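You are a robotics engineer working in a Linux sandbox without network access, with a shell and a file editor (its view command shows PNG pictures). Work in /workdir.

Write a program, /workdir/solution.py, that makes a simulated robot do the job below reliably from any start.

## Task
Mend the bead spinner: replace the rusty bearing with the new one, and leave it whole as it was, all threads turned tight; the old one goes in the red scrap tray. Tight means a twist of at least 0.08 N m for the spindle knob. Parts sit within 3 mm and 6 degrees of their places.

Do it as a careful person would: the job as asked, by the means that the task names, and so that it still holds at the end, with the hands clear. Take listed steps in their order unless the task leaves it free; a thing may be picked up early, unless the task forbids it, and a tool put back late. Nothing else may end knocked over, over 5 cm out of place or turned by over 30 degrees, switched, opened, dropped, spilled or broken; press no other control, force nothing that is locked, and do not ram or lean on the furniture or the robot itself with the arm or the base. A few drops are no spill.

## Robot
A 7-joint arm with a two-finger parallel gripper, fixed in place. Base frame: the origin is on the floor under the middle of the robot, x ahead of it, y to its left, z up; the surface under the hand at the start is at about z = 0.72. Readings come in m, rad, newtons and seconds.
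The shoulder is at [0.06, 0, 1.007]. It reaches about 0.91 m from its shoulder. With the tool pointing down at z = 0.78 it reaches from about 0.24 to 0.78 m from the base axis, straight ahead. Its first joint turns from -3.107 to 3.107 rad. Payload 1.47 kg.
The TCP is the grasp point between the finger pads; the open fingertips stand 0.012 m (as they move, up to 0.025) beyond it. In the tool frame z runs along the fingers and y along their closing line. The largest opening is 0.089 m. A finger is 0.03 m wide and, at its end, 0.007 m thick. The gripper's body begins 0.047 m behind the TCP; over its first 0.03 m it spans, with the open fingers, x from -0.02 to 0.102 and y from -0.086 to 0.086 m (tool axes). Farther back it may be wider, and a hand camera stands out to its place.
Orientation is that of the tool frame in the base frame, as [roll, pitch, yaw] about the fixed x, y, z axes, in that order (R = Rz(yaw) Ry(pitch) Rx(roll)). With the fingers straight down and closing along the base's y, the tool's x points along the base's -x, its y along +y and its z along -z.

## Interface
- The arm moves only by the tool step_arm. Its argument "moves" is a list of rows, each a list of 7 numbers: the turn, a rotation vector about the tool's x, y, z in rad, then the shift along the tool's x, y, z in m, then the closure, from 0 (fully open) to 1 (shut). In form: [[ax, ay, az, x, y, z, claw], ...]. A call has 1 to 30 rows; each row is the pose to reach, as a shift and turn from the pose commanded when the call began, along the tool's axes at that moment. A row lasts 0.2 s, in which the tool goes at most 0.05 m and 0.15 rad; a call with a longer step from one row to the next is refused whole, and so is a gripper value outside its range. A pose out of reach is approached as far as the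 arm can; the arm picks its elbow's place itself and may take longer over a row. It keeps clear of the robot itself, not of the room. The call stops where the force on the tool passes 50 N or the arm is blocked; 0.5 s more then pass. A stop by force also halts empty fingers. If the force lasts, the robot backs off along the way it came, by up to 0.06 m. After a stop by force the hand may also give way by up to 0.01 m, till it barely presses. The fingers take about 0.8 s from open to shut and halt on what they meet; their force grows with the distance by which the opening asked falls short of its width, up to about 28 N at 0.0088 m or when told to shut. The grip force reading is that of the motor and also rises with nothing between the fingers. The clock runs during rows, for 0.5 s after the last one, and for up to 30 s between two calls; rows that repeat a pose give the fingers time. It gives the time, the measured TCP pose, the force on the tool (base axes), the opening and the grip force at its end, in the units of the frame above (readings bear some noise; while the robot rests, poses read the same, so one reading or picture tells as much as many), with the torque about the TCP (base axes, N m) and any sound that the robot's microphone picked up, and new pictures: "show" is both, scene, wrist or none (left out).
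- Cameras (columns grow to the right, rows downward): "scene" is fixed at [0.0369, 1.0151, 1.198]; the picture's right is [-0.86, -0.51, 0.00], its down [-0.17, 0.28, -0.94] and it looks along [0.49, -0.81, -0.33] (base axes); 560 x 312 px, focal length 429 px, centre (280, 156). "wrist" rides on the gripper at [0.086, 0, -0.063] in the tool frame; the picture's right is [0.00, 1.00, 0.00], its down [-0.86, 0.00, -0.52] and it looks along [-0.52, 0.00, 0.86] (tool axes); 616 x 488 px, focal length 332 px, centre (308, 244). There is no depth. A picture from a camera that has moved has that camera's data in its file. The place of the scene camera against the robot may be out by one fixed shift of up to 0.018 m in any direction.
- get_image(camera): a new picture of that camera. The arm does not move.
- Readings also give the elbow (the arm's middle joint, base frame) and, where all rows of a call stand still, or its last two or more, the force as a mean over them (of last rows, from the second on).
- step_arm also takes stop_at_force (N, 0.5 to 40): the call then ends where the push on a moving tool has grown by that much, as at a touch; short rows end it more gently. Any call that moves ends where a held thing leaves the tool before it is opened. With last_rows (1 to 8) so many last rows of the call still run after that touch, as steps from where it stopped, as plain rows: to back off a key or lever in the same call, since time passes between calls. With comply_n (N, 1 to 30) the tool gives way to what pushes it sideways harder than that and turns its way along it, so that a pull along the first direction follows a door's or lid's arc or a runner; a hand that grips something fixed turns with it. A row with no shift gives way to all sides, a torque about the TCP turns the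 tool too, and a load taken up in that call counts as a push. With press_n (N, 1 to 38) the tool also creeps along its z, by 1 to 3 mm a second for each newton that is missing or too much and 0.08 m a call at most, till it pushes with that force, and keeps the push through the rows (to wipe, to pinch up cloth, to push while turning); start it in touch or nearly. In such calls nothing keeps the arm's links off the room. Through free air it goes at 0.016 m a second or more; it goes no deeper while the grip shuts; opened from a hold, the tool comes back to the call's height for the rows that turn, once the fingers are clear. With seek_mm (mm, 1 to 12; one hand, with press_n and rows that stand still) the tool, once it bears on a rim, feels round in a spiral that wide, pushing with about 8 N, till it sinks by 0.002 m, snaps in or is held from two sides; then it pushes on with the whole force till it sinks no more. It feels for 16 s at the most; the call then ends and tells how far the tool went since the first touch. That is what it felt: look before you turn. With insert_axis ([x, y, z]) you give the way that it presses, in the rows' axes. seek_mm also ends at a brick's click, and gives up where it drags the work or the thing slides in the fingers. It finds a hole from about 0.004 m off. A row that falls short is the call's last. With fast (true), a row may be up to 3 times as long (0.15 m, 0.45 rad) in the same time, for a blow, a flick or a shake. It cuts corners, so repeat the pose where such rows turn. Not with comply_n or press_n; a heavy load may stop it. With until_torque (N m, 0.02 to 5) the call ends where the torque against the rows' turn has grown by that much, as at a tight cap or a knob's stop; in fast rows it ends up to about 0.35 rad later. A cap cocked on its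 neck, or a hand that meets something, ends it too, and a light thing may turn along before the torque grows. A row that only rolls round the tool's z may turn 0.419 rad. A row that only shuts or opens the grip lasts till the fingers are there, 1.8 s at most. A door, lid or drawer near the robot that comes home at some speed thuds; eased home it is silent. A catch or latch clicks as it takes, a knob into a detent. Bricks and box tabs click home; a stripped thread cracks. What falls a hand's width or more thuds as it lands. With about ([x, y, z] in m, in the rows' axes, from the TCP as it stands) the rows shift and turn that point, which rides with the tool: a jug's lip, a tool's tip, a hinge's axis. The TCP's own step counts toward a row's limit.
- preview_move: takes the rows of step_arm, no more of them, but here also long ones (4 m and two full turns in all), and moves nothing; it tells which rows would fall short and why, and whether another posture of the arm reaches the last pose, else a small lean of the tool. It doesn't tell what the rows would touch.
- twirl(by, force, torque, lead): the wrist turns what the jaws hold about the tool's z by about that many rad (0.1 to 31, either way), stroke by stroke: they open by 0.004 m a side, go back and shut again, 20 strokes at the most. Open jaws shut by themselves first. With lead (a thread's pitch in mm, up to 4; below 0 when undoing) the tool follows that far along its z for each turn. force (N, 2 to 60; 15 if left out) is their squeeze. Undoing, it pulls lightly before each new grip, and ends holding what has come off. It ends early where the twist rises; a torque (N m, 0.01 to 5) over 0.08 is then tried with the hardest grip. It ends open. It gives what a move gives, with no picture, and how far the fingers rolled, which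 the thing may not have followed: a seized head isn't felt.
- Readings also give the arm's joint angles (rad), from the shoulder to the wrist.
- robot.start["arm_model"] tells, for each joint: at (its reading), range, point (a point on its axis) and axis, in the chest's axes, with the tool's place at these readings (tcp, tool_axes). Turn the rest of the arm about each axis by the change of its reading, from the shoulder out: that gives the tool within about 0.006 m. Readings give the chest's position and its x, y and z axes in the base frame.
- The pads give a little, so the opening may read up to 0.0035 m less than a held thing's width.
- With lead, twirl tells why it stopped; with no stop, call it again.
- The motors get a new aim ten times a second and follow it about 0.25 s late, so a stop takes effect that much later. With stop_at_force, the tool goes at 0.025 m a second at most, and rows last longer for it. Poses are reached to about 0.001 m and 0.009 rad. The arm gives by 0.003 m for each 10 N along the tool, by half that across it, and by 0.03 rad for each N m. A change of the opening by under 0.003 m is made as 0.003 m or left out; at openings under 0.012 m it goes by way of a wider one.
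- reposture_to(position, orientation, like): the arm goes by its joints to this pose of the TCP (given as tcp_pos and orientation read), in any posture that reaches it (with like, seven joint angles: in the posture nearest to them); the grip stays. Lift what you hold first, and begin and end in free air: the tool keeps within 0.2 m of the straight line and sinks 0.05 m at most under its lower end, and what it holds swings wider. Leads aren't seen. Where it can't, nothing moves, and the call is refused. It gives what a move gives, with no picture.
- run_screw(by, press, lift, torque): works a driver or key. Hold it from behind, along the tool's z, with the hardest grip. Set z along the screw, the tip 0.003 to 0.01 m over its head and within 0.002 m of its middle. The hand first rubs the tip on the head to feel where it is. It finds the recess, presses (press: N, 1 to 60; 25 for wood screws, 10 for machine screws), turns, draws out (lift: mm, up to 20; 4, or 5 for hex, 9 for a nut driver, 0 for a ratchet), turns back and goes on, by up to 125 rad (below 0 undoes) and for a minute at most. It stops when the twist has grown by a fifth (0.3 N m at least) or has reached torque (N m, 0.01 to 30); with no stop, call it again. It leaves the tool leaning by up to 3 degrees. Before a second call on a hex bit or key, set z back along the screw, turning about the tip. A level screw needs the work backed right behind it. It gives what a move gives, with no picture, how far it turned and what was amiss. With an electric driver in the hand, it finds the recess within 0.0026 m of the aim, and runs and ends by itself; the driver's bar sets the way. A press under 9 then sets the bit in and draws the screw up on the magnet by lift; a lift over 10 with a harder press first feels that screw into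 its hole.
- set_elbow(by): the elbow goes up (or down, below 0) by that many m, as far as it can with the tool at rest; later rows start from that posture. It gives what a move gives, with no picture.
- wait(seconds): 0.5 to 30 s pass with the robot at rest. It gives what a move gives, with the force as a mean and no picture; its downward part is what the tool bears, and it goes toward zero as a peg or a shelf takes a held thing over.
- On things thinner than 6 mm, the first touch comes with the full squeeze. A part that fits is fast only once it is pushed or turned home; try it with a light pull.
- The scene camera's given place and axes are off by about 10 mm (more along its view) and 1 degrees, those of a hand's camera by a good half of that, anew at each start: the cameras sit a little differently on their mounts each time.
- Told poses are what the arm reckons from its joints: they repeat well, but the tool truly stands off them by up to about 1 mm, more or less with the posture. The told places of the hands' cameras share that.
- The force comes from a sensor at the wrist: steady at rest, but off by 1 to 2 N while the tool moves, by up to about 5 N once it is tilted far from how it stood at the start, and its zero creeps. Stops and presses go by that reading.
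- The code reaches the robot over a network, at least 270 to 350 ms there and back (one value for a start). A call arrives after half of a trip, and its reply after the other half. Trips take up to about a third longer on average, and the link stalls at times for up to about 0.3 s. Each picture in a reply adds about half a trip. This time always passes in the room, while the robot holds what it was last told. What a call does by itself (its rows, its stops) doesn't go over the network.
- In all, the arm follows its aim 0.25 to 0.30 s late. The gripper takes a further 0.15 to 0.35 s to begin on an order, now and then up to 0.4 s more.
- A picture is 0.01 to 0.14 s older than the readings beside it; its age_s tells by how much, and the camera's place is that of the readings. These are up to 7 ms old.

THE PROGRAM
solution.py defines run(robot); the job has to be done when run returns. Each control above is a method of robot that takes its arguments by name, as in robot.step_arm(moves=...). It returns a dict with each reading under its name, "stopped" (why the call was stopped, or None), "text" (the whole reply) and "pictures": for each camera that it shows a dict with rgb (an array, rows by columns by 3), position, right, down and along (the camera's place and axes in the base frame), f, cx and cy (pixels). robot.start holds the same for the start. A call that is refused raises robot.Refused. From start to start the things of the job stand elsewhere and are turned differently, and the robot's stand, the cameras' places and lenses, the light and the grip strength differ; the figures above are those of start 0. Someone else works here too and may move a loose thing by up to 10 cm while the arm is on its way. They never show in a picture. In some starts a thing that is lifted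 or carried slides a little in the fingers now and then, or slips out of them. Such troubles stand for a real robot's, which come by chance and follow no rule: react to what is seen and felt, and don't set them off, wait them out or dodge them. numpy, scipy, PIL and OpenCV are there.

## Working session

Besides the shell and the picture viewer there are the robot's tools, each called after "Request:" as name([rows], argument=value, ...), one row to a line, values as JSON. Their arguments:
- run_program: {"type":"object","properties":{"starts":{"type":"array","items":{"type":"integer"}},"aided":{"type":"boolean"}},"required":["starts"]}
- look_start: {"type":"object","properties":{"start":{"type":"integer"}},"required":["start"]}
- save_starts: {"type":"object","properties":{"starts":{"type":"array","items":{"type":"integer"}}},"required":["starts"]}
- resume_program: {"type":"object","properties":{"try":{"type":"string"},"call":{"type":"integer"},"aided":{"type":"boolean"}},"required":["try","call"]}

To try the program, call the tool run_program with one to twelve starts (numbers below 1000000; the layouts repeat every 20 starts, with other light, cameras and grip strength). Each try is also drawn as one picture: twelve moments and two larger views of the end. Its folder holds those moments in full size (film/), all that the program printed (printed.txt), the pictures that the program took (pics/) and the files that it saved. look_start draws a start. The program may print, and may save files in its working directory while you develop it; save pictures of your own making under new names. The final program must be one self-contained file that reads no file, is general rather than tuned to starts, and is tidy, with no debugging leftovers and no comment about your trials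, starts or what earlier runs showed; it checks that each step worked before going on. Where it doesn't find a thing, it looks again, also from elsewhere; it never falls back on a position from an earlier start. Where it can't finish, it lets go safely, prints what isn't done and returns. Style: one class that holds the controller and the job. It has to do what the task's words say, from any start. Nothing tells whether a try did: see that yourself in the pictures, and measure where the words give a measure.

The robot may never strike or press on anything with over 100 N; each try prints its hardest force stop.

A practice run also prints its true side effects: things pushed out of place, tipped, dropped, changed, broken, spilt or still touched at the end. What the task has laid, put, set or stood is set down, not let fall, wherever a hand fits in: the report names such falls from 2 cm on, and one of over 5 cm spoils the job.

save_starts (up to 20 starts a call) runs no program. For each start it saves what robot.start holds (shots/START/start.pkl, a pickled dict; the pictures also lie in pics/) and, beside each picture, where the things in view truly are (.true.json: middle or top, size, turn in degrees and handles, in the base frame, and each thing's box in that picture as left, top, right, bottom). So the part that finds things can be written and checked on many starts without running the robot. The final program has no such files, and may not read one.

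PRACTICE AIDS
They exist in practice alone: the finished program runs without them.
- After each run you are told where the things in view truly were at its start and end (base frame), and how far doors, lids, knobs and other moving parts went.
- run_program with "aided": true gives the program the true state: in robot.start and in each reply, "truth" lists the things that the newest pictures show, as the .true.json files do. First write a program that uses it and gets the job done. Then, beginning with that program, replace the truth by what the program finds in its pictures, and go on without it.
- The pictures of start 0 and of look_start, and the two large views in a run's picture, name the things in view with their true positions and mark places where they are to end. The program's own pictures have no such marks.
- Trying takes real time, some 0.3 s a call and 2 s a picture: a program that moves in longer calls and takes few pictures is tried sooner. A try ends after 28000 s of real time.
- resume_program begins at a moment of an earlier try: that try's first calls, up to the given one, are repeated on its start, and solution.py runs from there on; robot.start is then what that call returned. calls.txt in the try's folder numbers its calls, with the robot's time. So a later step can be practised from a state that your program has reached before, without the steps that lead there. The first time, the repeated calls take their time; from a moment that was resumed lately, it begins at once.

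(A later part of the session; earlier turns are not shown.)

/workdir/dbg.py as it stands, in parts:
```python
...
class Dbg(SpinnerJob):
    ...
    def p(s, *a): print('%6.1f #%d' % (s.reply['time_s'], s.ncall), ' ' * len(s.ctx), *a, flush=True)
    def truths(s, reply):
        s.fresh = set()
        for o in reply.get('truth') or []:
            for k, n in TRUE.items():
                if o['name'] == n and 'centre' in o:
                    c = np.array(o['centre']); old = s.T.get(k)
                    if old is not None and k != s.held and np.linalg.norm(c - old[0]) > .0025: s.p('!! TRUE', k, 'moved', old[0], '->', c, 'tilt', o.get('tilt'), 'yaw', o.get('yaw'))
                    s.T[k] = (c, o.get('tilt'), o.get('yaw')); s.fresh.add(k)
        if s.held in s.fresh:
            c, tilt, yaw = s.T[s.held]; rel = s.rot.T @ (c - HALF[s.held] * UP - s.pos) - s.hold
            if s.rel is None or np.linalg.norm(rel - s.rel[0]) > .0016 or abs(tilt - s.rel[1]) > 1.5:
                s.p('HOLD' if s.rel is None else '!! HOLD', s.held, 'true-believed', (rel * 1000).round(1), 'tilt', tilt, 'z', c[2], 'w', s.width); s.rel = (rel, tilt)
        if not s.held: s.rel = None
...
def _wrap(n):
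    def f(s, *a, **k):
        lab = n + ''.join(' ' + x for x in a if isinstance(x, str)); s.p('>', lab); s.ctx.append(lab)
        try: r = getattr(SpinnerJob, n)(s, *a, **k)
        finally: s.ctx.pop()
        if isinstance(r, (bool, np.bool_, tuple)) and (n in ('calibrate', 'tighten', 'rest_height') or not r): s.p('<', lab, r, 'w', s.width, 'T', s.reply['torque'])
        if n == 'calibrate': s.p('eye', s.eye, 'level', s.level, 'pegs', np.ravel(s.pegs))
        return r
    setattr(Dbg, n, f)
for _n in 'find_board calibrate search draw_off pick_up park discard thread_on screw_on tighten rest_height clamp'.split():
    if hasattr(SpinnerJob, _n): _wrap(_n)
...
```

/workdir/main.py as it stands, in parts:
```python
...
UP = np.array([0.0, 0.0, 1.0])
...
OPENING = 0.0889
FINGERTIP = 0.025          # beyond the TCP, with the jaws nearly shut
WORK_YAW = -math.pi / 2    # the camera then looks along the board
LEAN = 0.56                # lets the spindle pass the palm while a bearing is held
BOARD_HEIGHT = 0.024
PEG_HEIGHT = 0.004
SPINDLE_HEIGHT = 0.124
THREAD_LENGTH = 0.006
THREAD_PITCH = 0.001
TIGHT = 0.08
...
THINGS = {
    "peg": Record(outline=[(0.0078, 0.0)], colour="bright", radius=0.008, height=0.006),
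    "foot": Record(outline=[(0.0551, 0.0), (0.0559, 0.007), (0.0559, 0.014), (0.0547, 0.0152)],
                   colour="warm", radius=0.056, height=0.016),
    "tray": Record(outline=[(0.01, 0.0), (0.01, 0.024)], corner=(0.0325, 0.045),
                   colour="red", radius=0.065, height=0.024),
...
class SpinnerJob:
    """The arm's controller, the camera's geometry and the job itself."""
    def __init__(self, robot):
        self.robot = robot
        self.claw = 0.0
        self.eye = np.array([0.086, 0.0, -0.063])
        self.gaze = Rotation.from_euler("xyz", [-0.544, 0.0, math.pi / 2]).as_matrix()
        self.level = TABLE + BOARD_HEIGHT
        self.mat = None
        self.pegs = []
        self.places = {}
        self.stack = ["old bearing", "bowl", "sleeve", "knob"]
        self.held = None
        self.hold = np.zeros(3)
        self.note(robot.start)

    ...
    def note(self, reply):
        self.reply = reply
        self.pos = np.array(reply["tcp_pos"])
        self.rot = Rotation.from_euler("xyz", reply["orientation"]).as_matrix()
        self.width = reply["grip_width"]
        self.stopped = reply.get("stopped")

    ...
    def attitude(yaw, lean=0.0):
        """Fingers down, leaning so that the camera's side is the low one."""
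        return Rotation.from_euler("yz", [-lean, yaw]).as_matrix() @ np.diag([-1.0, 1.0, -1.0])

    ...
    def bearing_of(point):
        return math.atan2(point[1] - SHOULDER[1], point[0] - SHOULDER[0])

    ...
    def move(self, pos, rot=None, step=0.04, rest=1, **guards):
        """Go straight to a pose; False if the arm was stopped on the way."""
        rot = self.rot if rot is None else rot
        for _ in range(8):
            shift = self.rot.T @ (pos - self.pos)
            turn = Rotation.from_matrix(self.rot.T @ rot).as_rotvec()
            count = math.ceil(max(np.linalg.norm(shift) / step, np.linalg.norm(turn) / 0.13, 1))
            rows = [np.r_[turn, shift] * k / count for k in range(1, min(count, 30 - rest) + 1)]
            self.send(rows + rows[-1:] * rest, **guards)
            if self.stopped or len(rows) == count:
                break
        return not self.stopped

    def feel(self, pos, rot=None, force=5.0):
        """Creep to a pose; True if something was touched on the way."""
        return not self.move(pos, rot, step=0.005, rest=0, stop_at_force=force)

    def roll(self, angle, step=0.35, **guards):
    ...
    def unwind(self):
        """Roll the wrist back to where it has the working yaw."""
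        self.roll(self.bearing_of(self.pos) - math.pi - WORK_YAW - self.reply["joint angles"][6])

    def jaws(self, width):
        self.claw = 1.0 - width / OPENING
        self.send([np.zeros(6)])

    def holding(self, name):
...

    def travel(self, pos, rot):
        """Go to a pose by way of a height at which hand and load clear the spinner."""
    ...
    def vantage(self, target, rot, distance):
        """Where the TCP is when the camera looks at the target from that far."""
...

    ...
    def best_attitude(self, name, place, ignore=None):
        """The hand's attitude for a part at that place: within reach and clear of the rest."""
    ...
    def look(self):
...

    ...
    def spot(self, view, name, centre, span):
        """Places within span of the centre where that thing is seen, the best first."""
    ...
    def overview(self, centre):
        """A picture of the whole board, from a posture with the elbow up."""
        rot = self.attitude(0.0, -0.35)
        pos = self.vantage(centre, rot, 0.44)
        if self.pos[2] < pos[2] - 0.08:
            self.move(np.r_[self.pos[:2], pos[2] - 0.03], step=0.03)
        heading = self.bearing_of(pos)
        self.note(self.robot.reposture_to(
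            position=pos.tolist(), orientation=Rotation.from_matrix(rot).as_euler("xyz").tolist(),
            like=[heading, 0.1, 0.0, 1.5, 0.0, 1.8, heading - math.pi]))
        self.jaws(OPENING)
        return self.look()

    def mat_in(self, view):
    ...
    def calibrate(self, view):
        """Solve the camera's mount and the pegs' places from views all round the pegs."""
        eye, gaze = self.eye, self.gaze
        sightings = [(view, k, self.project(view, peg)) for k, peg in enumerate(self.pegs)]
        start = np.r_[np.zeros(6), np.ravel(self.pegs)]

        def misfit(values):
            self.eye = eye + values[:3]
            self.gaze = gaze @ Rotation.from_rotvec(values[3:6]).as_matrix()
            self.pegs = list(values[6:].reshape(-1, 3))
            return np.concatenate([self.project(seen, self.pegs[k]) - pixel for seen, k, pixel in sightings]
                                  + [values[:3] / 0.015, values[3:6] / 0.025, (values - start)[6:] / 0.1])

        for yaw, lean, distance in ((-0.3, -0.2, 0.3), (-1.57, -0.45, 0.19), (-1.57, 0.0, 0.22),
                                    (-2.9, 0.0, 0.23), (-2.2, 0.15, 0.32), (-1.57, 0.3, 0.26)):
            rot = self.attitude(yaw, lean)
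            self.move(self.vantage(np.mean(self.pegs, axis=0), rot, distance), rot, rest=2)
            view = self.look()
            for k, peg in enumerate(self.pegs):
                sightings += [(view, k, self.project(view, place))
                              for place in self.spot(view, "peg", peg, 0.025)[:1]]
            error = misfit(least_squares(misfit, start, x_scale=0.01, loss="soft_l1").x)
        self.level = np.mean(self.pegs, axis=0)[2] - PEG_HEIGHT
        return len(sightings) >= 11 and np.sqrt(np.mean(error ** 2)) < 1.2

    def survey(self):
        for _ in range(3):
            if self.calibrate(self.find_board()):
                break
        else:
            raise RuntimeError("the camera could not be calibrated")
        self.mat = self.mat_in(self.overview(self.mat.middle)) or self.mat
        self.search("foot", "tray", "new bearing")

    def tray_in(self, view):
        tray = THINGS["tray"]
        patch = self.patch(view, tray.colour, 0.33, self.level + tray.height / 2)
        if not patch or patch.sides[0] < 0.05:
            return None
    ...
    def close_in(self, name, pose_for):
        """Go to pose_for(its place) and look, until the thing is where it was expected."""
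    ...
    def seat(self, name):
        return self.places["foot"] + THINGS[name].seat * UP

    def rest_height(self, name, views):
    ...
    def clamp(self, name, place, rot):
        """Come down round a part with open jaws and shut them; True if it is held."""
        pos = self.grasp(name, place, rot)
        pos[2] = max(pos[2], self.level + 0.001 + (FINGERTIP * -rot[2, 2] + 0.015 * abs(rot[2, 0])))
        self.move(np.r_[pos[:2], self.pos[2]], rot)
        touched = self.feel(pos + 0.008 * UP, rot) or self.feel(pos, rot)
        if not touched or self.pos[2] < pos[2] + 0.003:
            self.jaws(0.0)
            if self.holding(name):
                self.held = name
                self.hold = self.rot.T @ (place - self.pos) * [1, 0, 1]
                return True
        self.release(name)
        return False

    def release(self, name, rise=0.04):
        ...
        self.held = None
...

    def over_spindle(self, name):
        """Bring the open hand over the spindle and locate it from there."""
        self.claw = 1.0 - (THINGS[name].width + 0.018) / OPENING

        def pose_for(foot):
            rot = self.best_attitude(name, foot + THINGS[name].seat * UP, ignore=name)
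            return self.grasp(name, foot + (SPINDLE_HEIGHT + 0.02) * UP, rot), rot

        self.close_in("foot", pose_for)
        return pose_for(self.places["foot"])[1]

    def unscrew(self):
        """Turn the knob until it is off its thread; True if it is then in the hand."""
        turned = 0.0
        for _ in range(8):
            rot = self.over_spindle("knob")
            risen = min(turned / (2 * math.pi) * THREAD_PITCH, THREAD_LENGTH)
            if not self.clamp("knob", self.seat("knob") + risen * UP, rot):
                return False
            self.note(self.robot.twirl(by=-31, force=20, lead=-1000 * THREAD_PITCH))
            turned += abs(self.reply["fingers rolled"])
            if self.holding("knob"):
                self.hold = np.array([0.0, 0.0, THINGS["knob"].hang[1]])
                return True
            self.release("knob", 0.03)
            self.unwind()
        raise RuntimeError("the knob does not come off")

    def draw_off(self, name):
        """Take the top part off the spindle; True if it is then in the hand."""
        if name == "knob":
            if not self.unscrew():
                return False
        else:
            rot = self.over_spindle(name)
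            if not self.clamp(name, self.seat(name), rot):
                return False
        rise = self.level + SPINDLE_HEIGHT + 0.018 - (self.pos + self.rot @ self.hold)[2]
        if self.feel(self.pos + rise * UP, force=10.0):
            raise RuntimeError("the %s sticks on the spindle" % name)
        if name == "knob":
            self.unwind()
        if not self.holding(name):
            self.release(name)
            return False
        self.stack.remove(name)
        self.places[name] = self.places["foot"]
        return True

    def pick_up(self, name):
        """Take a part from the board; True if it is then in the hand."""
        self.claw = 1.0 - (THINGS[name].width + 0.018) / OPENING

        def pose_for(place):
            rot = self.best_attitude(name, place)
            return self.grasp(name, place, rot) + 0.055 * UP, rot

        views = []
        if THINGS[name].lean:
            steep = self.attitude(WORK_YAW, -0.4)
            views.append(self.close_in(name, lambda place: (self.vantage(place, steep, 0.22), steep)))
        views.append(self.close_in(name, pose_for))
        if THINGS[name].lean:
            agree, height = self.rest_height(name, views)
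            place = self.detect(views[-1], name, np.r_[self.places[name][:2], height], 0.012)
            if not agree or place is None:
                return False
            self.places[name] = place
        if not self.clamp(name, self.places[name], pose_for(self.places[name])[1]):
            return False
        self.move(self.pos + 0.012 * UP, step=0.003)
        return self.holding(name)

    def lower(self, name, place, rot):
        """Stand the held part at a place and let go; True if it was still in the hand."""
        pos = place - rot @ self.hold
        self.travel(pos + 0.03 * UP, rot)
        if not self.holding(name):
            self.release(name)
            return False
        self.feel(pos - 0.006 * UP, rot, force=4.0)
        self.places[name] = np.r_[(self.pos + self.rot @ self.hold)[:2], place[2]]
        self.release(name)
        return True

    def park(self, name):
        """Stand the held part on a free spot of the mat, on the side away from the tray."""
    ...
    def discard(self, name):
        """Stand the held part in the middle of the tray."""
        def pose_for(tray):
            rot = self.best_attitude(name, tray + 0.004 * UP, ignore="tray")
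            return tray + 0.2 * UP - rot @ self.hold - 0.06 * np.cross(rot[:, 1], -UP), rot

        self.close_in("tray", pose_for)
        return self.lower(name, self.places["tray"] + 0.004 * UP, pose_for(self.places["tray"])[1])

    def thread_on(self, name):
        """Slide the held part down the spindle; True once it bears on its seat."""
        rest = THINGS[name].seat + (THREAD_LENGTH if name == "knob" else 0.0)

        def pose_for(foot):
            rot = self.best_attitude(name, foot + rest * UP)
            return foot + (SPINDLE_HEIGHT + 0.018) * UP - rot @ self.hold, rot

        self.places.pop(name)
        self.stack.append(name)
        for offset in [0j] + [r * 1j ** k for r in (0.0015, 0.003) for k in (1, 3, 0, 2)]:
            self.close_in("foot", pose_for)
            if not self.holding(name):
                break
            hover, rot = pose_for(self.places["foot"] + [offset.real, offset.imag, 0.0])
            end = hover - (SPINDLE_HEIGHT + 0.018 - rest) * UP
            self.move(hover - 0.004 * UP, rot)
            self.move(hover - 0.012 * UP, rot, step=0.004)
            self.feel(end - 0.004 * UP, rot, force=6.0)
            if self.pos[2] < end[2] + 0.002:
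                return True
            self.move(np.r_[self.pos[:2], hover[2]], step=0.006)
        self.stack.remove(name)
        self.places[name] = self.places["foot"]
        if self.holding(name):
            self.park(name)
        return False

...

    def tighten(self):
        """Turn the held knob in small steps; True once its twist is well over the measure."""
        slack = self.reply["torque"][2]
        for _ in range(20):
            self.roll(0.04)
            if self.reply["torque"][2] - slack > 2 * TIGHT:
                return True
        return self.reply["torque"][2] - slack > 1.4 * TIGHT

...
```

```bash
cd /workdir
python3 - <<'E'
s=open('main.py').read()
def rep(a,b,n=1):
    global s
    assert s.count(a)>=1,a
    if n: assert s.count(a)==n,(a,s.count(a))
    s=s.replace(a,b)
rep('''    def feel(self, pos, rot=None, force=5.0):
        """Creep to a pose; True if something was touched on the way."""
        return not self.move(pos, rot, step=0.005, rest=0, stop_at_force=force)
''','''    def feel(self, pos, rot=None, force=5.0, step=0.004):
        """Creep to a pose; True if a touch, or the loss of the load, stopped the hand."""
        return not self.move(pos, rot, step=step, rest=0, stop_at_force=force)
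''')
rep("for _ in range(8):\n            shift","for _ in range(12):\n            shift")
rep('''        heading = self.bearing_of(pos)
        self.note(self.robot.reposture_to(
            position=pos.tolist(), orientation=Rotation.from_matrix(rot).as_euler("xyz").tolist(),
            like=[heading, 0.1, 0.0, 1.5, 0.0, 1.8, heading - math.pi]))
        self.jaws(OPENING)
        return self.look()
''','''        if not self.held:
            self.claw, heading = 0.0, self.bearing_of(pos)
            try:
                self.note(self.robot.reposture_to(
                    position=pos.tolist(), orientation=Rotation.from_matrix(rot).as_euler("xyz").tolist(),
                    like=[heading, 0.1, 0.0, 1.5, 0.0, 1.8, heading - math.pi]))
            except self.robot.Refused:
                self.unwind()
        self.move(pos, rot, step=0.03, rest=3)
        return self.look()
''')
rep('''        def misfit(values):
            self.eye = eye''','''        felt = []

        def misfit(values):
            self.eye = eye''')
rep('''                                  + [values[:3] / 0.015, values[3:6] / 0.025, (values - start)[6:] / 0.1])
''','''                                  + [values[:3] / 0.015, values[3:6] / 0.025, (values - start)[6:] / 0.1]
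                                  + [(values[8::3] - PEG_HEIGHT - level) / 0.0002 for level in felt])
''')
rep('''            error = misfit(least_squares(misfit, start, x_scale=0.01, loss="soft_l1").x)
        self.level = np.mean(self.pegs, axis=0)[2] - PEG_HEIGHT
        return len(sightings) >= 11 and np.sqrt(np.mean(error ** 2)) < 1.2
''','''            error = misfit(least_squares(misfit, start, x_scale=0.01, loss="soft_l1").x)
        if len(sightings) < 11 or np.sqrt(np.mean(error ** 2)) > 1.2:
            return False
        felt += self.touch_mat(np.mean(self.pegs, axis=0) - PEG_HEIGHT * UP)
        misfit(least_squares(misfit, start, x_scale=0.01).x)
        self.level = np.mean(self.pegs, axis=0)[2] - PEG_HEIGHT
        return True

    def touch_mat(self, spot):
        """The mat's height as the shut fingertips feel it, in a list that is empty if they don't."""
        self.claw, rot = 1.0 - 0.016 / OPENING, self.attitude(WORK_YAW)
        self.travel(spot + (FINGERTIP + 0.008) * UP, rot)
        touched = self.feel(spot + (FINGERTIP - 0.006) * UP, rot, force=3.0, step=0.001)
        level = self.pos[2] - FINGERTIP
        self.move(self.pos + 0.05 * UP, step=0.02)
        return [level] if touched and abs(level - spot[2]) < 0.004 else []
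''')
rep("touched = self.feel(pos + 0.008 * UP, rot) or self.feel(pos, rot)","touched = self.feel(pos + 0.006 * UP, rot) or self.feel(pos, rot, step=0.002)")
a=s.index("    def unscrew(self):"); b=s.index("    def pick_up(self")
s=s[:a]+'''    def unscrew(self):
        """Turn the knob until it is off its thread; True if it is then in the hand."""
        for _ in range(8):
            if not self.clamp("knob", *self.over_spindle("knob")):
                return False
            if self.undone > THREAD_ANGLE and self.comes_free():
                return True
            self.twirl(-min(max(THREAD_ANGLE + 4.0 - self.undone, 3.0), 31.0), force=20)
            if self.holding("knob"):
                self.undone = max(self.undone, THREAD_ANGLE + 1.0)
                return True
            self.release("knob", 0.03)
            self.unwind()
        raise RuntimeError("the knob does not come off")

    def twirl(self, by, **options):
        self.note(self.robot.twirl(by=by, lead=math.copysign(1000 * THREAD_PITCH, by), **options))
        self.undone = max(self.undone - math.copysign(self.reply["fingers rolled"], by), 0.0)

    def comes_free(self):
        """Try the held part with a light pull, and go back if it is fast."""
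        start, load = self.pos, self.reply["ft_force"][2]
        for _ in range(2):
            self.move(self.pos + 0.0015 * UP, step=0.001, rest=3)
            if load - self.reply["ft_force"][2] > 2.5:
                self.move(start - 0.001 * UP, step=0.001)
                return False
        return True

    def draw_off(self, name):
        """Take the top part off the spindle; True if it is then in the hand."""
        if not (self.unscrew() if name == "knob" else self.clamp(name, *self.over_spindle(name))):
            return False
        rise = self.level + SPINDLE_HEIGHT + 0.018 - (self.pos + self.rot @ self.hold)[2]
        stuck = self.feel(self.pos + rise * UP, force=10.0, step=0.005)
        if stuck or not self.holding(name):
            self.release(name)
            self.unwind()
            return False
        if name == "knob":
            self.unwind()
        self.stack.remove(name)
        self.places[name] = self.places["foot"]
        return True

'''+s[b:]
rep('''        self.close_in("foot", pose_for)
        return pose_for(self.places["foot"])[1]
''','''        self.close_in("foot", pose_for)
        return self.seat(name), pose_for(self.places["foot"])[1]
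''')
rep('''        """Bring the open hand over the spindle and locate it from there."""''','''        """Locate the spindle with the open hand over it; the part's place and the hand's attitude."""''')
rep('''        return self.places["foot"] + THINGS[name].seat * UP
''','''        """Where a part is when it is on the spindle."""
        risen = min(self.undone, THREAD_ANGLE) / (2 * math.pi) * THREAD_PITCH if name == "knob" else 0.0
        return self.places["foot"] + (THINGS[name].seat + risen) * UP
''')
rep("THREAD_LENGTH = 0.006\n","THREAD_ANGLE = 12 * math.pi\n")
rep("        self.held = None\n        self.hold = np.zeros(3)\n","        self.undone = 0.0\n        self.held = None\n        self.hold = np.zeros(3)\n")
rep('''        rest = THINGS[name].seat + (THREAD_LENGTH if name == "knob" else 0.0)
''','''        rest = self.seat(name)[2] - self.level
''')
rep('''        self.travel(pos + 0.03 * UP, rot)
        if not self.holding(name):
            self.release(name)
            return False
        self.feel(pos - 0.006 * UP, rot, force=4.0)
''','''        self.travel(pos + 0.03 * UP, rot)
        if not self.feel(pos + 0.005 * UP, rot, force=4.0):
            self.feel(pos - 0.008 * UP, rot, force=3.0, step=0.0015)
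        if not self.holding(name):
            self.release(name)
            return False
''')
rep('''        def pose_for(tray):
            rot = self.best_attitude(name, tray + 0.004 * UP, ignore="tray")
            return tray + 0.2 * UP - rot @ self.hold - 0.06 * np.cross(rot[:, 1], -UP), rot

        self.close_in("tray", pose_for)
        return self.lower(name, self.places["tray"] + 0.004 * UP, pose_for(self.places["tray"])[1])
''','''        def attitude(tray):
            return self.best_attitude(name, tray + TRAY_FLOOR * UP, ignore="tray")

        def pose_for(tray):
            rot = attitude(tray) @ Rotation.from_euler("y", 0.15 - LEAN).as_matrix()
            return self.vantage(tray, rot, 0.28) - 0.05 * rot[:, 0], rot

        self.close_in("tray", pose_for)
        if not self.lower(name, self.places["tray"] + TRAY_FLOOR * UP, attitude(self.places["tray"])):
            return False
        self.close_in("tray", pose_for)
        return True
''')
rep("PEG_HEIGHT = 0.004\n","PEG_HEIGHT = 0.004\nTRAY_FLOOR = 0.004\n")
rep('''            self.feel(end - 0.004 * UP, rot, force=6.0)
            if self.pos[2] < end[2] + 0.002:
''','''            if not (name != "knob" and self.feel(end + 0.005 * UP, rot, force=6.0)):
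                self.feel(end - 0.005 * UP, rot, force=4.0, step=0.0015)
            if not self.holding(name):
                break
            if self.pos[2] < end[2] + 0.002:
''')
a=s.index("        turned = 0.0\n        for _ in range(6):"); b=s.index("    def tighten(self")
s=s[:a]+'''        self.undone = THREAD_ANGLE
        for _ in range(6):
            self.twirl(31.0, force=15, torque=1.5 * TIGHT)
            home = bool(self.stopped)
            self.release(name, 0.03)
            self.unwind()
            if not self.clamp(name, *self.over_spindle(name)):
                return False
            if home and self.tighten():
                self.release(name)
                return True
        raise RuntimeError("the knob does not turn tight")

'''+s[b:]
rep('''        if self.holding(name):
            self.park(name)
        return False
''','''        if self.holding(name):
            self.park(name)
        else:
            self.release(name)
        return False
''')
open('main.py','w').write(s)
d=open('dbg.py').read()
d=d.replace("if s.held in s.fresh:","if s.held in s.fresh and (s.holding(s.held) or s.rel is None or s.rel[0] is not None):").replace("s.rel is None or np.linalg.norm","s.rel is None or s.rel[0] is None or np.linalg.norm")
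d=d.replace("s.rel = (rel, tilt)","s.rel = (rel if s.holding(s.held) else None, tilt)")
d=d.replace("clamp'.split()","clamp comes_free touch_mat'.split()")
d=d.replace("        if n == 'calibrate'","        if n == 'touch_mat': s.p('felt', r, 'seen', a[0][2])\n        if n == 'calibrate'")
open('dbg.py','w').write(d)
E
python3 -c "
from main import *
a=SpinnerJob.attitude(.3,.56)@Rotation.from_euler('y',.15-.56).as_matrix(); print(np.abs(a-SpinnerJob.attitude(.3,.15)).max())"; cat main.py dbg.py > solution.py
```

```text
0.6754475808648508
```

```bash
cd /workdir && sed -i 's/Rotation.from_euler("y", 0.15 - LEAN)/Rotation.from_euler("y", LEAN - 0.15)/' main.py && cat main.py dbg.py > solution.py && python3 -m pyflakes main.py
```

```text
python3.13: No module named pyflakes
```

Request:
run_program(starts=[0,1,2,3,4,5,7,8,9,10,11,12], aided=true)

```text
start 0: the program ran to its end; ended at 836 s after 305 calls; force stops 0; side effects: none; picture: runs/016_start0/film.png
truly, at the start (base frame, m): new bearing middle [0.355, 0.404, 0.753], turned -90.0 degrees; spinner bowl middle [0.485, 0.264, 0.806], turned -90.0 degrees; twirl grip middle [0.485, 0.264, 0.842], turned -90.0 degrees; spindle knob middle [0.485, 0.264, 0.867], turned -90.0 degrees; red scrap tray top [0.495, 0.464, 0.748], turned 90.0 degrees; spinner foot middle [0.485, 0.264, 0.806], turned -90.0 degrees; bead spinner project board middle [0.435, 0.264, 0.737], turned -90.0 degrees; red scrap tray middle [0.495, 0.464, 0.756], turned -90.0 degrees; bead spinner leaflet middle [0.778, 0.334, 0.853], turned -105.0 degrees
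truly, at the end (base frame, m): spinner bowl middle [0.478, 0.26, 0.806], turned -90.0 degrees; twirl grip middle [0.478, 0.26, 0.842], turned -91.0 degrees; spindle knob middle [0.478, 0.26, 0.867], turned -75.0 degrees; rusty bearing middle [0.498, 0.464, 0.753], turned -76.0 degrees; red scrap tray top [0.495, 0.464, 0.748], turned 90.0 degrees; spinner foot middle [0.478, 0.26, 0.806], turned -90.0 degrees; bead spinner project board middle [0.435, 0.264, 0.737], turned -90.0 degrees; red scrap tray middle [0.495, 0.464, 0.756], turned -90.0 degrees; bead spinner leaflet middle [0.778, 0.334, 0.853], turned -105.0 degrees
-0.2, 0.5, 1.0]
 618.9 #250    pic 36 detect foot 0.01 [0.4783 0.2605 0.7443] err [0.3 0.5 0.3] cpu 0.0 q [-0.1  0.2  0.7  2.  -0.1  1.  -0.9]
 623.8 #253    stop stopped in row 3: the force on the tool changed by as much as was aske z 0.8996 F [-0.5, 0.4, 1.0]
 626.7 #256    pic 37 detect foot 0.01 [0.4781 0.2605 0.7443] err [0.1 0.5 0.3] cpu 0.0 q [-0.1  0.2  0.6  2.  -0.1  1.  -0.9]
 631.8 #259    stop stopped in row 4: the force on the tool changed by as much as was aske z 0.8996 F [-0.7, 0.5, 1.0]
 633.5 #260    > park knob
 642.1 #264     stop stopped in row 2: the force on the tool changed by as much as was aske z 0.7759 F [-0.5, 0.9, 0.8]
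 645.2 #266   < thread_on knob False w 0.0316 T [-0.12, -0.03, -0.02]
 645.2 #266  < screw_on knob False w 0.0316 T [-0.12, -0.03, -0.02]
 645.2 #266  > pick_up knob
 646.5 #268   pic 38 detect knob 0.01 [0.4312 0.0239 0.7443] err [ 0.2 -1.1  0.8] cpu 0.0 q [-0.3 -0.1  0.3  2.6  0.1  0.6 -1.6]
 646.5 #268   > clamp knob
 657.0 #273   HOLD knob true-believed [1.1 0.1 0. ] tilt 0 z 0.765 w 0.0215
 657.0 #273  > screw_on knob
 657.0 #273   > thread_on knob
 663.4 #277    pic 39 detect foot 0.01 [0.4781 0.2604 0.7443] err [0.1 0.4 0.3] cpu 0.0 q [ 0.   0.2  0.6  2.  -0.1  1.  -0.9]
 669.3 #280    stop stopped in row 9: the force on the tool changed by as much as was aske z 0.8915 F [-0.5, 0.4, 1.1]
 732.2 #281   rolled 19.373 z 0.889 w 0.0328 T [-0.07, -0.07, -0.01]
 739.2 #286   pic 40 detect foot 0.01 [0.4782 0.2606 0.7443] err [0.2 0.6 0.3] cpu 0.0 q [ 0.3  0.1  0.3  2.  -0.1  1.  -1. ]
 739.2 #286   > clamp knob
 815.0 #291   HOLD knob true-believed [-0.2  0.6  1.7] tilt 0 z 0.867 w 0.0324
 815.0 #291   stop the twist at the wrist rose to the torque asked for z 0.8869 F [-1.2, 0.4, 0.1]
 815.0 #291   rolled 18.047 z 0.8869 w 0.0324 T [-0.05, -0.15, -0.02]
 820.9 #296   pic 41 detect foot 0.01 [0.4783 0.2605 0.7443] err [0.3 0.5 0.3] cpu 0.0 q [ 0.3  0.1  0.3  2.  -0.   1.  -1. ]
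 820.9 #296   > clamp knob
 827.9 #300   > tighten
 829.0 #301    HOLD knob true-believed [-0.5 -0.2 -0.2] tilt 0 z 0.867 w 0.0218
 830.0 #302   < tighten True w 0.0218 T [-0.1, -0.07, 0.16]
The spinner is mended.
 835.0 #306  END {'new bearing': ([0.478, 0.26, 0.779], 0, -113.0), 'bowl': ([0.478, 0.26, 0.806], 0, -90.0), 'sleeve': ([0.478, 0.26, 0.842], 0, -91.0), 'knob': ([0.478, 0.26, 0.867], 0, -75.0), 'foot': ([0.478, 0.26, 0.806], 0, -90.0), 'tray': ([0.495, 0.464, 0.756], 0, -90.0), 'old bearing': ([0.498, 0.464, 0.753], 0, -76.0)}

start 1: the program ran to its end; ended at 753 s after 245 calls; force stops 0; side effects: none; picture: runs/016_start1/film.png
truly, at the start (base frame, m): new bearing middle [0.305, 0.304, 0.753], turned -90.0 degrees; spinner bowl middle [0.435, 0.164, 0.806], turned -90.0 degrees; twirl grip middle [0.435, 0.164, 0.842], turned -90.0 degrees; spindle knob middle [0.435, 0.164, 0.867], turned -90.0 degrees; red scrap tray top [0.445, 0.364, 0.748], turned 90.0 degrees; spinner foot middle [0.435, 0.164, 0.806], turned -90.0 degrees; bead spinner project board middle [0.385, 0.164, 0.737], turned -90.0 degrees
truly, at the end (base frame, m): spinner bowl middle [0.435, 0.164, 0.806], turned -90.0 degrees; twirl grip middle [0.434, 0.164, 0.842], turned -106.0 degrees; spindle knob middle [0.435, 0.164, 0.867], turned -92.0 degrees; rusty bearing middle [0.446, 0.364, 0.753], turned -77.0 degrees; red scrap tray top [0.445, 0.364, 0.748], turned 90.0 degrees; spinner foot middle [0.435, 0.164, 0.806], turned -90.0 degrees; bead spinner project board middle [0.385, 0.164, 0.737], turned -90.0 degrees; red scrap tray middle [0.445, 0.364, 0.756], turned -90.0 degrees; bead spinner leaflet middle [0.707, 0.212, 0.853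], turned -89.0 degrees
.1641 0.744 ] err [-0.1  0.1 -0. ] cpu 0.0 q [-0.1 -0.2  0.5  2.3  0.1  1.  -1.2]
 520.5 #184   stop stopped in row 7: the force on the tool changed by as much as was aske z 0.8926 F [-0.6, 0.5, 0.9]
 523.9 #187   pic 26 detect foot 0.01 [0.4346 0.1647 0.744 ] err [-0.4  0.7 -0. ] cpu 0.0 q [-0.1 -0.2  0.5  2.3  0.1  1.  -1.2]
 529.8 #190   stop stopped in row 6: the force on the tool changed by as much as was aske z 0.8925 F [-1.0, 0.2, 0.5]
 533.2 #193   pic 27 detect foot 0.01 [0.4348 0.1646 0.744 ] err [-0.2  0.6 -0. ] cpu 0.0 q [-0.  -0.2  0.4  2.3  0.1  1.  -1.2]
 542.1 #197   stop stopped in row 6: the force on the tool changed by as much as was aske z 0.8625 F [2.2, -2.0, 0.5]
 545.5 #199  > pick_up knob
 550.5 #202   pic 28 detect knob 0.01 [ 0.3791 -0.0763  0.744 ] err [-0.9 -0.3  0.5] cpu 0.0 q [-0.2 -0.2 -0.   2.7 -0.   0.6 -1.8]
 550.5 #202   > clamp knob
 561.1 #207   HOLD knob true-believed [-0.1  0.2 -0.1] tilt 0 z 0.765 w 0.022
 561.1 #207  > screw_on knob
 561.1 #207   > thread_on knob
 567.8 #211    pic 29 detect foot 0.01 [0.4343 0.1647 0.744 ] err [-0.7  0.7 -0. ] cpu 0.0 q [ 0.  -0.1  0.4  2.3  0.1  0.9 -1.2]
 573.9 #214    stop stopped in row 9: the force on the tool changed by as much as was aske z 0.8905 F [0.3, -0.6, 0.0]
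 638.6 #215   !! HOLD knob true-believed [-0.2 -0.5  1.4] tilt 0 z 0.869 w 0.0328
 638.6 #215   rolled 20.246 z 0.8883 w 0.0328 T [-0.06, -0.02, -0.01]
 646.1 #220   pic 30 detect foot 0.01 [0.4348 0.1643 0.744 ] err [-0.2  0.3 -0. ] cpu 0.0 q [ 0.2 -0.1  0.2  2.3  0.   0.9 -1.2]
 646.1 #220   > clamp knob
 723.9 #225   HOLD knob true-believed [ 0.1  0.5 -0.6] tilt 0 z 0.867 w 0.0324
 723.9 #225   stop the twist at the wrist rose to the torque asked for z 0.8847 F [0.2, 0.0, -0.1]
 723.9 #225   rolled 17.331 z 0.8847 w 0.0324 T [0.0, 0.01, -0.01]
 730.3 #230   pic 31 detect foot 0.01 [0.4344 0.1644 0.744 ] err [-0.6  0.4 -0. ] cpu 0.0 q [ 0.3 -0.1  0.1  2.3  0.   0.9 -1.2]
 730.3 #230   > clamp knob
 737.8 #234   > tighten
 738.8 #235    HOLD knob true-believed [-0.6  0.6 -0.5] tilt 0 z 0.867 w 0.022
 747.0 #242   < tighten True w 0.022 T [-0.05, -0.05, 0.18]
The spinner is mended.
 752.3 #246  END {'new bearing': ([0.435, 0.164, 0.779], 0, -118.0), 'bowl': ([0.435, 0.164, 0.806], 0, -90.0), 'sleeve': ([0.434, 0.164, 0.842], 0, -106.0), 'knob': ([0.435, 0.164, 0.867], 0, -92.0), 'foot': ([0.435, 0.164, 0.806], 0, -90.0), 'tray': ([0.445, 0.364, 0.756], 0, -90.0), 'old bearing': ([0.446, 0.364, 0.753], 0, -77.0)}

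start 2: the program ran to its end; ended at 903 s after 340 calls; force stops 0; side effects: none; picture: runs/016_start2/film.png
truly, at the start (base frame, m): new bearing middle [0.355, 0.454, 0.753], turned -90.0 degrees; spinner bowl middle [0.485, 0.314, 0.806], turned -90.0 degrees; twirl grip middle [0.485, 0.314, 0.842], turned -90.0 degrees; spindle knob middle [0.485, 0.314, 0.867], turned -90.0 degrees; red scrap tray top [0.495, 0.514, 0.748], turned 90.0 degrees; spinner foot middle [0.485, 0.314, 0.806], turned -90.0 degrees; bead spinner project board middle [0.435, 0.314, 0.737], turned -90.0 degrees; red scrap tray middle [0.495, 0.514, 0.756], turned -90.0 degrees
truly, at the end (base frame, m): spinner bowl middle [0.485, 0.315, 0.806], turned -90.0 degrees; twirl grip middle [0.485, 0.314, 0.842], turned -90.0 degrees; spindle knob middle [0.485, 0.314, 0.867], turned 162.0 degrees; rusty bearing middle [0.496, 0.515, 0.753], turned -64.0 degrees; red scrap tray top [0.495, 0.514, 0.748], turned 90.0 degrees; spinner foot middle [0.485, 0.314, 0.806], turned -90.0 degrees; bead spinner project board middle [0.435, 0.314, 0.737], turned -90.0 degrees; red scrap tray middle [0.495, 0.514, 0.756], turned -90.0 degrees; bead spinner leaflet middle [0.757, 0.359, 0.853], turned -102.0 degrees
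9 2.  0.7] cpu 0.0 q [ 0.   0.3  0.7  1.8 -0.2  1.1 -0.8]
 664.6 #278   stop stopped in row 8: the force on the tool changed by as much as was aske z 0.834 F [1.5, 0.4, 0.7]
 668.8 #280  > pick_up sleeve
 673.8 #283   pic 41 detect sleeve 0.01 [0.5166 0.0748 0.7447] err [0.6 0.8 0.7] cpu 0.0 q [-0.3  0.2  0.5  2.2 -0.1  0.7 -1.3]
 673.8 #283   > clamp sleeve
 684.7 #288   HOLD sleeve true-believed [-1.  -1.1  0.6] tilt 0 z 0.771 w 0.0161
 684.7 #288  > thread_on sleeve
 691.2 #292   pic 42 detect foot 0.01 [0.4855 0.3151 0.7447] err [0.5 1.1 0.7] cpu 0.0 q [ 0.   0.3  0.7  1.9 -0.2  1.1 -0.8]
 700.1 #296   stop stopped in row 7: the force on the tool changed by as much as was aske z 0.8635 F [0.6, -0.1, 0.3]
 703.7 #298  > pick_up knob
 708.8 #301   pic 43 detect knob 0.01 [0.432  0.0752 0.7447] err [1.  0.2 1.2] cpu 0.0 q [-0.3 -0.1  0.5  2.6  0.   0.6 -1.4]
 708.8 #301   > clamp knob
 719.9 #306   HOLD knob true-believed [-0.9 -0.8  1.1] tilt 0 z 0.764 w 0.0221
 719.9 #306  > screw_on knob
 719.9 #306   > thread_on knob
 726.4 #310    pic 44 detect foot 0.01 [0.4854 0.3156 0.7447] err [0.4 1.6 0.7] cpu 0.0 q [ 0.   0.3  0.7  1.9 -0.2  1.  -0.8]
 732.5 #313    stop stopped in row 9: the force on the tool changed by as much as was aske z 0.8913 F [0.8, -0.3, -0.2]
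 795.2 #314   !! HOLD knob true-believed [ 0.4 -0.3  0.2] tilt 0 z 0.87 w 0.0324
 795.2 #314   rolled 19.373 z 0.8881 w 0.0324 T [0.02, 0.14, 0.0]
 802.4 #319   pic 45 detect foot 0.01 [0.4852 0.3156 0.7447] err [0.2 1.6 0.7] cpu 0.0 q [ 0.3  0.3  0.4  1.9 -0.1  1.  -0.8]
 802.4 #319   > clamp knob
 878.4 #324   HOLD knob true-believed [0.5 0.9 1.3] tilt 0 z 0.867 w 0.0336
 878.4 #324   stop the twist at the wrist rose to the torque asked for z 0.8865 F [0.7, 0.1, 0.0]
 878.4 #324   rolled 18.064 z 0.8865 w 0.0336 T [0.0, 0.11, 0.0]
 885.0 #329   pic 46 detect foot 0.01 [0.4854 0.3151 0.7447] err [0.4 1.1 0.7] cpu 0.0 q [ 0.3  0.3  0.4  1.9 -0.1  1.  -0.8]
 885.0 #329   > clamp knob
 892.4 #333   > tighten
 893.5 #334    HOLD knob true-believed [-1.1  0.   0.2] tilt 0 z 0.867 w 0.0216
 897.0 #337   < tighten True w 0.0216 T [-0.05, 0.14, 0.23]
The spinner is mended.
 902.4 #341  END {'new bearing': ([0.485, 0.314, 0.779], 0, -160.0), 'bowl': ([0.485, 0.315, 0.806], 0, -90.0), 'sleeve': ([0.485, 0.314, 0.842], 0, -90.0), 'knob': ([0.485, 0.314, 0.867], 0, 162.0), 'foot': ([0.485, 0.314, 0.806], 0, -90.0), 'tray': ([0.495, 0.514, 0.756], 0, -90.0), 'old bearing': ([0.496, 0.515, 0.753], 0, -64.0)}

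start 3: the program ran to its end; ended at 801 s after 275 calls; force stops 0; side effects: none; picture: runs/016_start3/film.png
truly, at the start (base frame, m): new bearing middle [0.405, 0.354, 0.753], turned -90.0 degrees; spinner bowl middle [0.535, 0.214, 0.806], turned -90.0 degrees; twirl grip middle [0.535, 0.214, 0.842], turned -90.0 degrees; spindle knob middle [0.535, 0.214, 0.867], turned -90.0 degrees; red scrap tray top [0.545, 0.414, 0.748], turned 90.0 degrees; spinner foot middle [0.535, 0.214, 0.806], turned -90.0 degrees; bead spinner project board middle [0.485, 0.214, 0.737], turned -90.0 degrees; bead spinner leaflet middle [0.808, 0.225, 0.853], turned -99.0 degrees
truly, at the end (base frame, m): spinner bowl middle [0.534, 0.214, 0.806], turned -89.0 degrees; twirl grip middle [0.534, 0.214, 0.842], turned -90.0 degrees; spindle knob middle [0.535, 0.214, 0.867], turned -79.0 degrees; rusty bearing middle [0.547, 0.416, 0.753], turned -74.0 degrees; red scrap tray top [0.545, 0.414, 0.748], turned 90.0 degrees; spinner foot middle [0.535, 0.214, 0.806], turned -90.0 degrees; bead spinner project board middle [0.485, 0.214, 0.737], turned -90.0 degrees; red scrap tray middle [0.545, 0.414, 0.756], turned -90.0 degrees; bead spinner leaflet middle [0.808, 0.225, 0.853], turned -99.0 degrees
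 bowl true-believed [-0.8  0.2  2.1] tilt 0 z 0.806 w 0.0319
 570.0 #216  > pick_up sleeve
 574.9 #219   pic 38 detect sleeve 0.01 [ 0.5663 -0.0254  0.7445] err [ 0.3 -0.4  0.5] cpu 0.0 q [ 0.   0.3 -0.1  2.1  0.   0.8 -1.6]
 574.9 #219   > clamp sleeve
 585.5 #224   HOLD sleeve true-believed [ 0.1 -0.1  0.3] tilt 0 z 0.771 w 0.016
 585.5 #224  > thread_on sleeve
 592.0 #228   pic 39 detect foot 0.01 [0.5342 0.2145 0.7445] err [-0.8  0.5  0.5] cpu 0.0 q [ 0.3  0.2  0.1  1.9 -0.   1.  -1.1]
 601.1 #232   stop stopped in row 7: the force on the tool changed by as much as was aske z 0.8631 F [-0.6, 0.4, 1.0]
 604.5 #234  > pick_up knob
 609.6 #237   pic 40 detect knob 0.01 [ 0.4805 -0.0255  0.7445] err [-0.5 -0.5  1. ] cpu 0.0 q [ 0.1  0.1 -0.1  2.4  0.   0.7 -1.6]
 609.6 #237   > clamp knob
 620.0 #242   HOLD knob true-believed [0.1 0.3 0.1] tilt 0 z 0.765 w 0.0217
 620.0 #242  > screw_on knob
 620.0 #242   > thread_on knob
 626.6 #246    pic 41 detect foot 0.01 [0.5347 0.2145 0.7445] err [-0.3  0.5  0.5] cpu 0.0 q [ 0.3  0.2  0.1  1.9 -0.   1.  -1.1]
 630.0 #248    !! HOLD knob true-believed [ 0.7 -0.8  1.1] tilt 1 z 0.882 w 0.0217
 632.6 #249    !! HOLD knob true-believed [-0.2  0.1  0.1] tilt 0 z 0.873 w 0.0217
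 632.6 #249    stop stopped in row 9: the force on the tool changed by as much as was aske z 0.891 F [0.1, -1.3, 0.5]
 694.7 #250   rolled 19.722 z 0.8883 w 0.0327 T [-0.05, -0.09, -0.02]
 701.9 #255   pic 42 detect foot 0.01 [0.5341 0.2146 0.7445] err [-0.9  0.6  0.5] cpu 0.0 q [ 0.2  0.2  0.2  1.9 -0.1  1.  -1.1]
 701.9 #255   > clamp knob
 778.0 #260   HOLD knob true-believed [ 0.2  0.2 -0. ] tilt 0 z 0.867 w 0.0327
 778.0 #260   stop the twist at the wrist rose to the torque asked for z 0.885 F [-0.4, 0.4, 0.2]
 778.0 #260   rolled 17.942 z 0.885 w 0.0327 T [-0.05, -0.07, -0.03]
 784.2 #265   pic 43 detect foot 0.01 [0.5346 0.2145 0.7445] err [-0.4  0.5  0.5] cpu 0.0 q [ 0.2  0.2  0.3  1.9 -0.1  1.  -1.1]
 784.2 #265   > clamp knob
 791.6 #269   > tighten
 792.8 #270    HOLD knob true-believed [-0.5  0.2 -0. ] tilt 0 z 0.867 w 0.022
 794.9 #272   < tighten True w 0.022 T [-0.07, -0.11, 0.16]
The spinner is mended.
 800.1 #276  END {'new bearing': ([0.534, 0.214, 0.779], 0, -119.0), 'bowl': ([0.534, 0.214, 0.806], 0, -89.0), 'sleeve': ([0.534, 0.214, 0.842], 0, -90.0), 'knob': ([0.535, 0.214, 0.867], 0, -79.0), 'foot': ([0.535, 0.214, 0.806], 0, -90.0), 'tray': ([0.545, 0.414, 0.756], 0, -90.0), 'old bearing': ([0.547, 0.416, 0.753], 0, -74.0)}

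start 4: the program ran to its end; ended at 730 s after 231 calls; force stops 0; side effects: none; picture: runs/016_start4/film.png
truly, at the start (base frame, m): new bearing middle [0.355, 0.354, 0.753], turned -90.0 degrees; spinner bowl middle [0.485, 0.214, 0.806], turned -90.0 degrees; twirl grip middle [0.485, 0.214, 0.842], turned -90.0 degrees; spindle knob middle [0.485, 0.214, 0.867], turned -90.0 degrees; red scrap tray top [0.495, 0.414, 0.748], turned 90.0 degrees; red scrap tray middle [0.495, 0.414, 0.756], turned -90.0 degrees; spinner foot middle [0.485, 0.214, 0.806], turned -90.0 degrees; bead spinner project board middle [0.435, 0.214, 0.737], turned -90.0 degrees; bead spinner leaflet middle [0.726, 0.315, 0.853], turned -87.0 degrees
truly, at the end (base frame, m): spinner bowl middle [0.484, 0.214, 0.806], turned -91.0 degrees; twirl grip middle [0.484, 0.214, 0.842], turned -90.0 degrees; spindle knob middle [0.484, 0.214, 0.867], turned -92.0 degrees; rusty bearing middle [0.495, 0.414, 0.753], turned -76.0 degrees; red scrap tray top [0.495, 0.414, 0.748], turned 90.0 degrees; spinner foot middle [0.484, 0.214, 0.806], turned -90.0 degrees; bead spinner project board middle [0.435, 0.214, 0.737], turned -90.0 degrees; red scrap tray middle [0.495, 0.414, 0.756], turned -90.0 degrees; bead spinner leaflet middle [0.726, 0.315, 0.853], turned -87.0 degrees
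 w 0.0159
 487.0 #163  > thread_on sleeve
 493.6 #167   pic 23 detect foot 0.01 [0.4836 0.2143 0.7444] err [-1.4  0.3  0.4] cpu 0.0 q [-0.1  0.1  0.6  2.1 -0.   1.  -1.1]
 499.4 #170   stop stopped in row 7: the force on the tool changed by as much as was aske z 0.8924 F [0.5, -0.3, 0.3]
 502.8 #173   pic 24 detect foot 0.01 [0.4834 0.2144 0.7444] err [-1.6  0.4  0.4] cpu 0.0 q [-0.1  0.1  0.6  2.1 -0.   1.  -1.1]
 507.9 #176   stop stopped in row 4: the force on the tool changed by as much as was aske z 0.9027 F [0.1, -0.3, 0.6]
 511.1 #179   pic 25 detect foot 0.01 [0.4836 0.2146 0.7444] err [-1.4  0.6  0.4] cpu 0.0 q [-0.1  0.1  0.5  2.1 -0.   1.  -1.1]
 520.0 #183   stop stopped in row 6: the force on the tool changed by as much as was aske z 0.8627 F [0.8, 0.3, 0.2]
 523.4 #185  > pick_up knob
 528.5 #188   pic 26 detect knob 0.01 [ 0.4294 -0.024   0.7444] err [-0.6 -0.   0.9] cpu 0.0 q [-0.3 -0.1  0.2  2.6  0.   0.6 -1.7]
 528.5 #188   > clamp knob
 539.4 #193   HOLD knob true-believed [0.  0.2 0.3] tilt 0 z 0.765 w 0.0219
 539.4 #193  > screw_on knob
 539.4 #193   > thread_on knob
 546.0 #197    pic 27 detect foot 0.01 [0.4834 0.2141 0.7444] err [-1.6  0.1  0.4] cpu 0.0 q [-0.1  0.1  0.5  2.1 -0.   1.  -1.1]
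 552.5 #200    stop stopped in row 10: the force on the tool changed by as much as was ask z 0.8907 F [0.9, -0.4, 0.4]
 615.3 #201   rolled 19.373 z 0.8878 w 0.0327 T [0.0, 0.11, 0.01]
 623.1 #206   pic 28 detect foot 0.01 [0.4835 0.2144 0.7444] err [-1.5  0.4  0.4] cpu 0.0 q [ 0.2  0.1  0.3  2.1 -0.   1.  -1.1]
 623.1 #206   > clamp knob
 700.8 #211   HOLD knob true-believed [-0.5  0.1  0. ] tilt 0 z 0.867 w 0.0327
 700.8 #211   stop the twist at the wrist rose to the torque asked for z 0.8848 F [0.7, -0.3, -0.7]
 700.8 #211   rolled 18.204 z 0.8848 w 0.0327 T [0.05, 0.11, 0.02]
 707.5 #216   pic 29 detect foot 0.01 [0.4835 0.2143 0.7444] err [-0.5  0.3  0.4] cpu 0.0 q [ 0.2  0.1  0.3  2.1 -0.   1.  -1.1]
 707.5 #216   > clamp knob
 714.9 #220   > tighten
 716.0 #221    HOLD knob true-believed [-0.5 -0.2 -0.1] tilt 0 z 0.867 w 0.0219
 724.0 #228   < tighten True w 0.0216 T [0.05, 0.09, 0.21]
The spinner is mended.
 729.1 #232  END {'new bearing': ([0.484, 0.214, 0.779], 0, -114.0), 'bowl': ([0.484, 0.214, 0.806], 0, -91.0), 'sleeve': ([0.484, 0.214, 0.842], 0, -90.0), 'knob': ([0.484, 0.214, 0.867], 0, -92.0), 'tray': ([0.495, 0.414, 0.756], 0, -90.0), 'foot': ([0.484, 0.214, 0.806], 0, -90.0), 'old bearing': ([0.495, 0.415, 0.753], 0, -76.0)}

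start 5: the program ran to its end; ended at 830 s after 308 calls; force stops 0; side effects: none; picture: runs/016_start5/film.png
truly, at the start (base frame, m): new bearing middle [0.355, 0.354, 0.753], turned -90.0 degrees; spinner bowl middle [0.485, 0.214, 0.806], turned -90.0 degrees; twirl grip middle [0.485, 0.214, 0.842], turned -90.0 degrees; spindle knob middle [0.485, 0.214, 0.867], turned -90.0 degrees; red scrap tray top [0.495, 0.414, 0.748], turned 90.0 degrees; spinner foot middle [0.485, 0.214, 0.806], turned -90.0 degrees; bead spinner project board middle [0.435, 0.214, 0.737], turned -90.0 degrees; red scrap tray middle [0.495, 0.414, 0.756], turned -90.0 degrees
truly, at the end (base frame, m): spinner bowl middle [0.485, 0.214, 0.806], turned -90.0 degrees; twirl grip middle [0.485, 0.214, 0.842], turned -31.0 degrees; spindle knob middle [0.485, 0.214, 0.867], turned -93.0 degrees; rusty bearing middle [0.497, 0.415, 0.753], turned -74.0 degrees; red scrap tray top [0.495, 0.414, 0.748], turned 90.0 degrees; spinner foot middle [0.485, 0.214, 0.806], turned -90.0 degrees; bead spinner project board middle [0.435, 0.214, 0.737], turned -90.0 degrees; bead spinner leaflet middle [0.74, 0.184, 0.853], turned -99.0 degrees; red scrap tray middle [0.495, 0.414, 0.756], turned -90.0 degrees
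ilt 0 z 0.771 w 0.0159
 592.1 #240  > thread_on sleeve
 598.4 #244   pic 35 detect foot 0.01 [0.4849 0.215  0.7444] err [-0.1  1.   0.4] cpu 0.0 q [ 0.3  0.1  0.2  2.1 -0.   1.  -1.1]
 603.8 #247   stop stopped in row 7: the force on the tool changed by as much as was aske z 0.892 F [0.0, 0.3, 0.9]
 607.0 #250   pic 36 detect foot 0.01 [0.4851 0.2149 0.7444] err [0.1 0.9 0.4] cpu 0.0 q [ 0.3  0.1  0.2  2.1 -0.   1.  -1.1]
 612.5 #253   stop stopped in row 6: the force on the tool changed by as much as was aske z 0.8925 F [0.2, 0.3, 1.0]
 615.8 #256   pic 37 detect foot 0.01 [0.4848 0.215  0.7444] err [-0.2  1.   0.4] cpu 0.0 q [ 0.3  0.1  0.2  2.1 -0.   1.  -1.1]
 624.4 #260   stop stopped in row 7: the force on the tool changed by as much as was aske z 0.8624 F [0.6, 1.6, 1.4]
 627.6 #262  > pick_up knob
 632.5 #265   pic 38 detect knob 0.01 [ 0.4301 -0.0268  0.7444] err [0.1 0.2 0.9] cpu 0.0 q [ 0.  -0.1 -0.1  2.6 -0.   0.6 -1.6]
 632.5 #265   > clamp knob
 642.7 #270   HOLD knob true-believed [-0.2  0.1  0.2] tilt 0 z 0.765 w 0.022
 642.7 #270  > screw_on knob
 642.7 #270   > thread_on knob
 649.0 #274    pic 39 detect foot 0.01 [0.4851 0.2145 0.7444] err [0.1 0.5 0.4] cpu 0.0 q [ 0.3  0.1  0.2  2.1 -0.   1.  -1.1]
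 654.9 #277    stop stopped in row 8: the force on the tool changed by as much as was aske z 0.8907 F [0.8, 0.5, 0.7]
 719.4 #278   rolled 19.548 z 0.887 w 0.0328 T [-0.12, 0.06, 0.02]
 727.0 #283   pic 40 detect foot 0.01 [0.4849 0.2151 0.7444] err [-0.1  1.1  0.4] cpu 0.0 q [ 0.3  0.1  0.2  2.1 -0.   1.  -1.1]
 727.0 #283   > clamp knob
 803.5 #288   HOLD knob true-believed [ 0.8  0.7 -0.2] tilt 0 z 0.867 w 0.0331
 803.5 #288   stop the twist at the wrist rose to the torque asked for z 0.8843 F [0.6, 1.0, 0.5]
 803.5 #288   rolled 17.767 z 0.8843 w 0.0331 T [-0.15, 0.11, 0.02]
 809.2 #293   pic 41 detect foot 0.01 [0.4848 0.2146 0.7444] err [-0.2  0.6  0.4] cpu 0.0 q [ 0.2  0.1  0.2  2.1 -0.   1.  -1.1]
 809.2 #293   > clamp knob
 816.1 #297   > tighten
 817.2 #298    HOLD knob true-believed [-0.7  0.2 -0. ] tilt 0 z 0.867 w 0.0215
 824.3 #305   < tighten True w 0.0215 T [-0.2, 0.1, 0.2]
The spinner is mended.
 829.2 #309  END {'new bearing': ([0.484, 0.214, 0.779], 0, -114.0), 'bowl': ([0.485, 0.214, 0.806], 0, -90.0), 'sleeve': ([0.485, 0.214, 0.842], 0, -31.0), 'knob': ([0.485, 0.214, 0.867], 0, -93.0), 'foot': ([0.485, 0.214, 0.806], 0, -90.0), 'tray': ([0.495, 0.414, 0.756], 0, -90.0), 'old bearing': ([0.497, 0.415, 0.753], 0, -74.0)}

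start 7: the program ran to its end; ended at 931 s after 345 calls; force stops 0; side effects: none; picture: runs/016_start7/film.png
truly, at the start (base frame, m): new bearing middle [0.355, 0.454, 0.753], turned -90.0 degrees; spinner bowl middle [0.485, 0.314, 0.806], turned -90.0 degrees; twirl grip middle [0.485, 0.314, 0.842], turned -90.0 degrees; spindle knob middle [0.485, 0.314, 0.867], turned -90.0 degrees; red scrap tray top [0.495, 0.514, 0.748], turned 90.0 degrees
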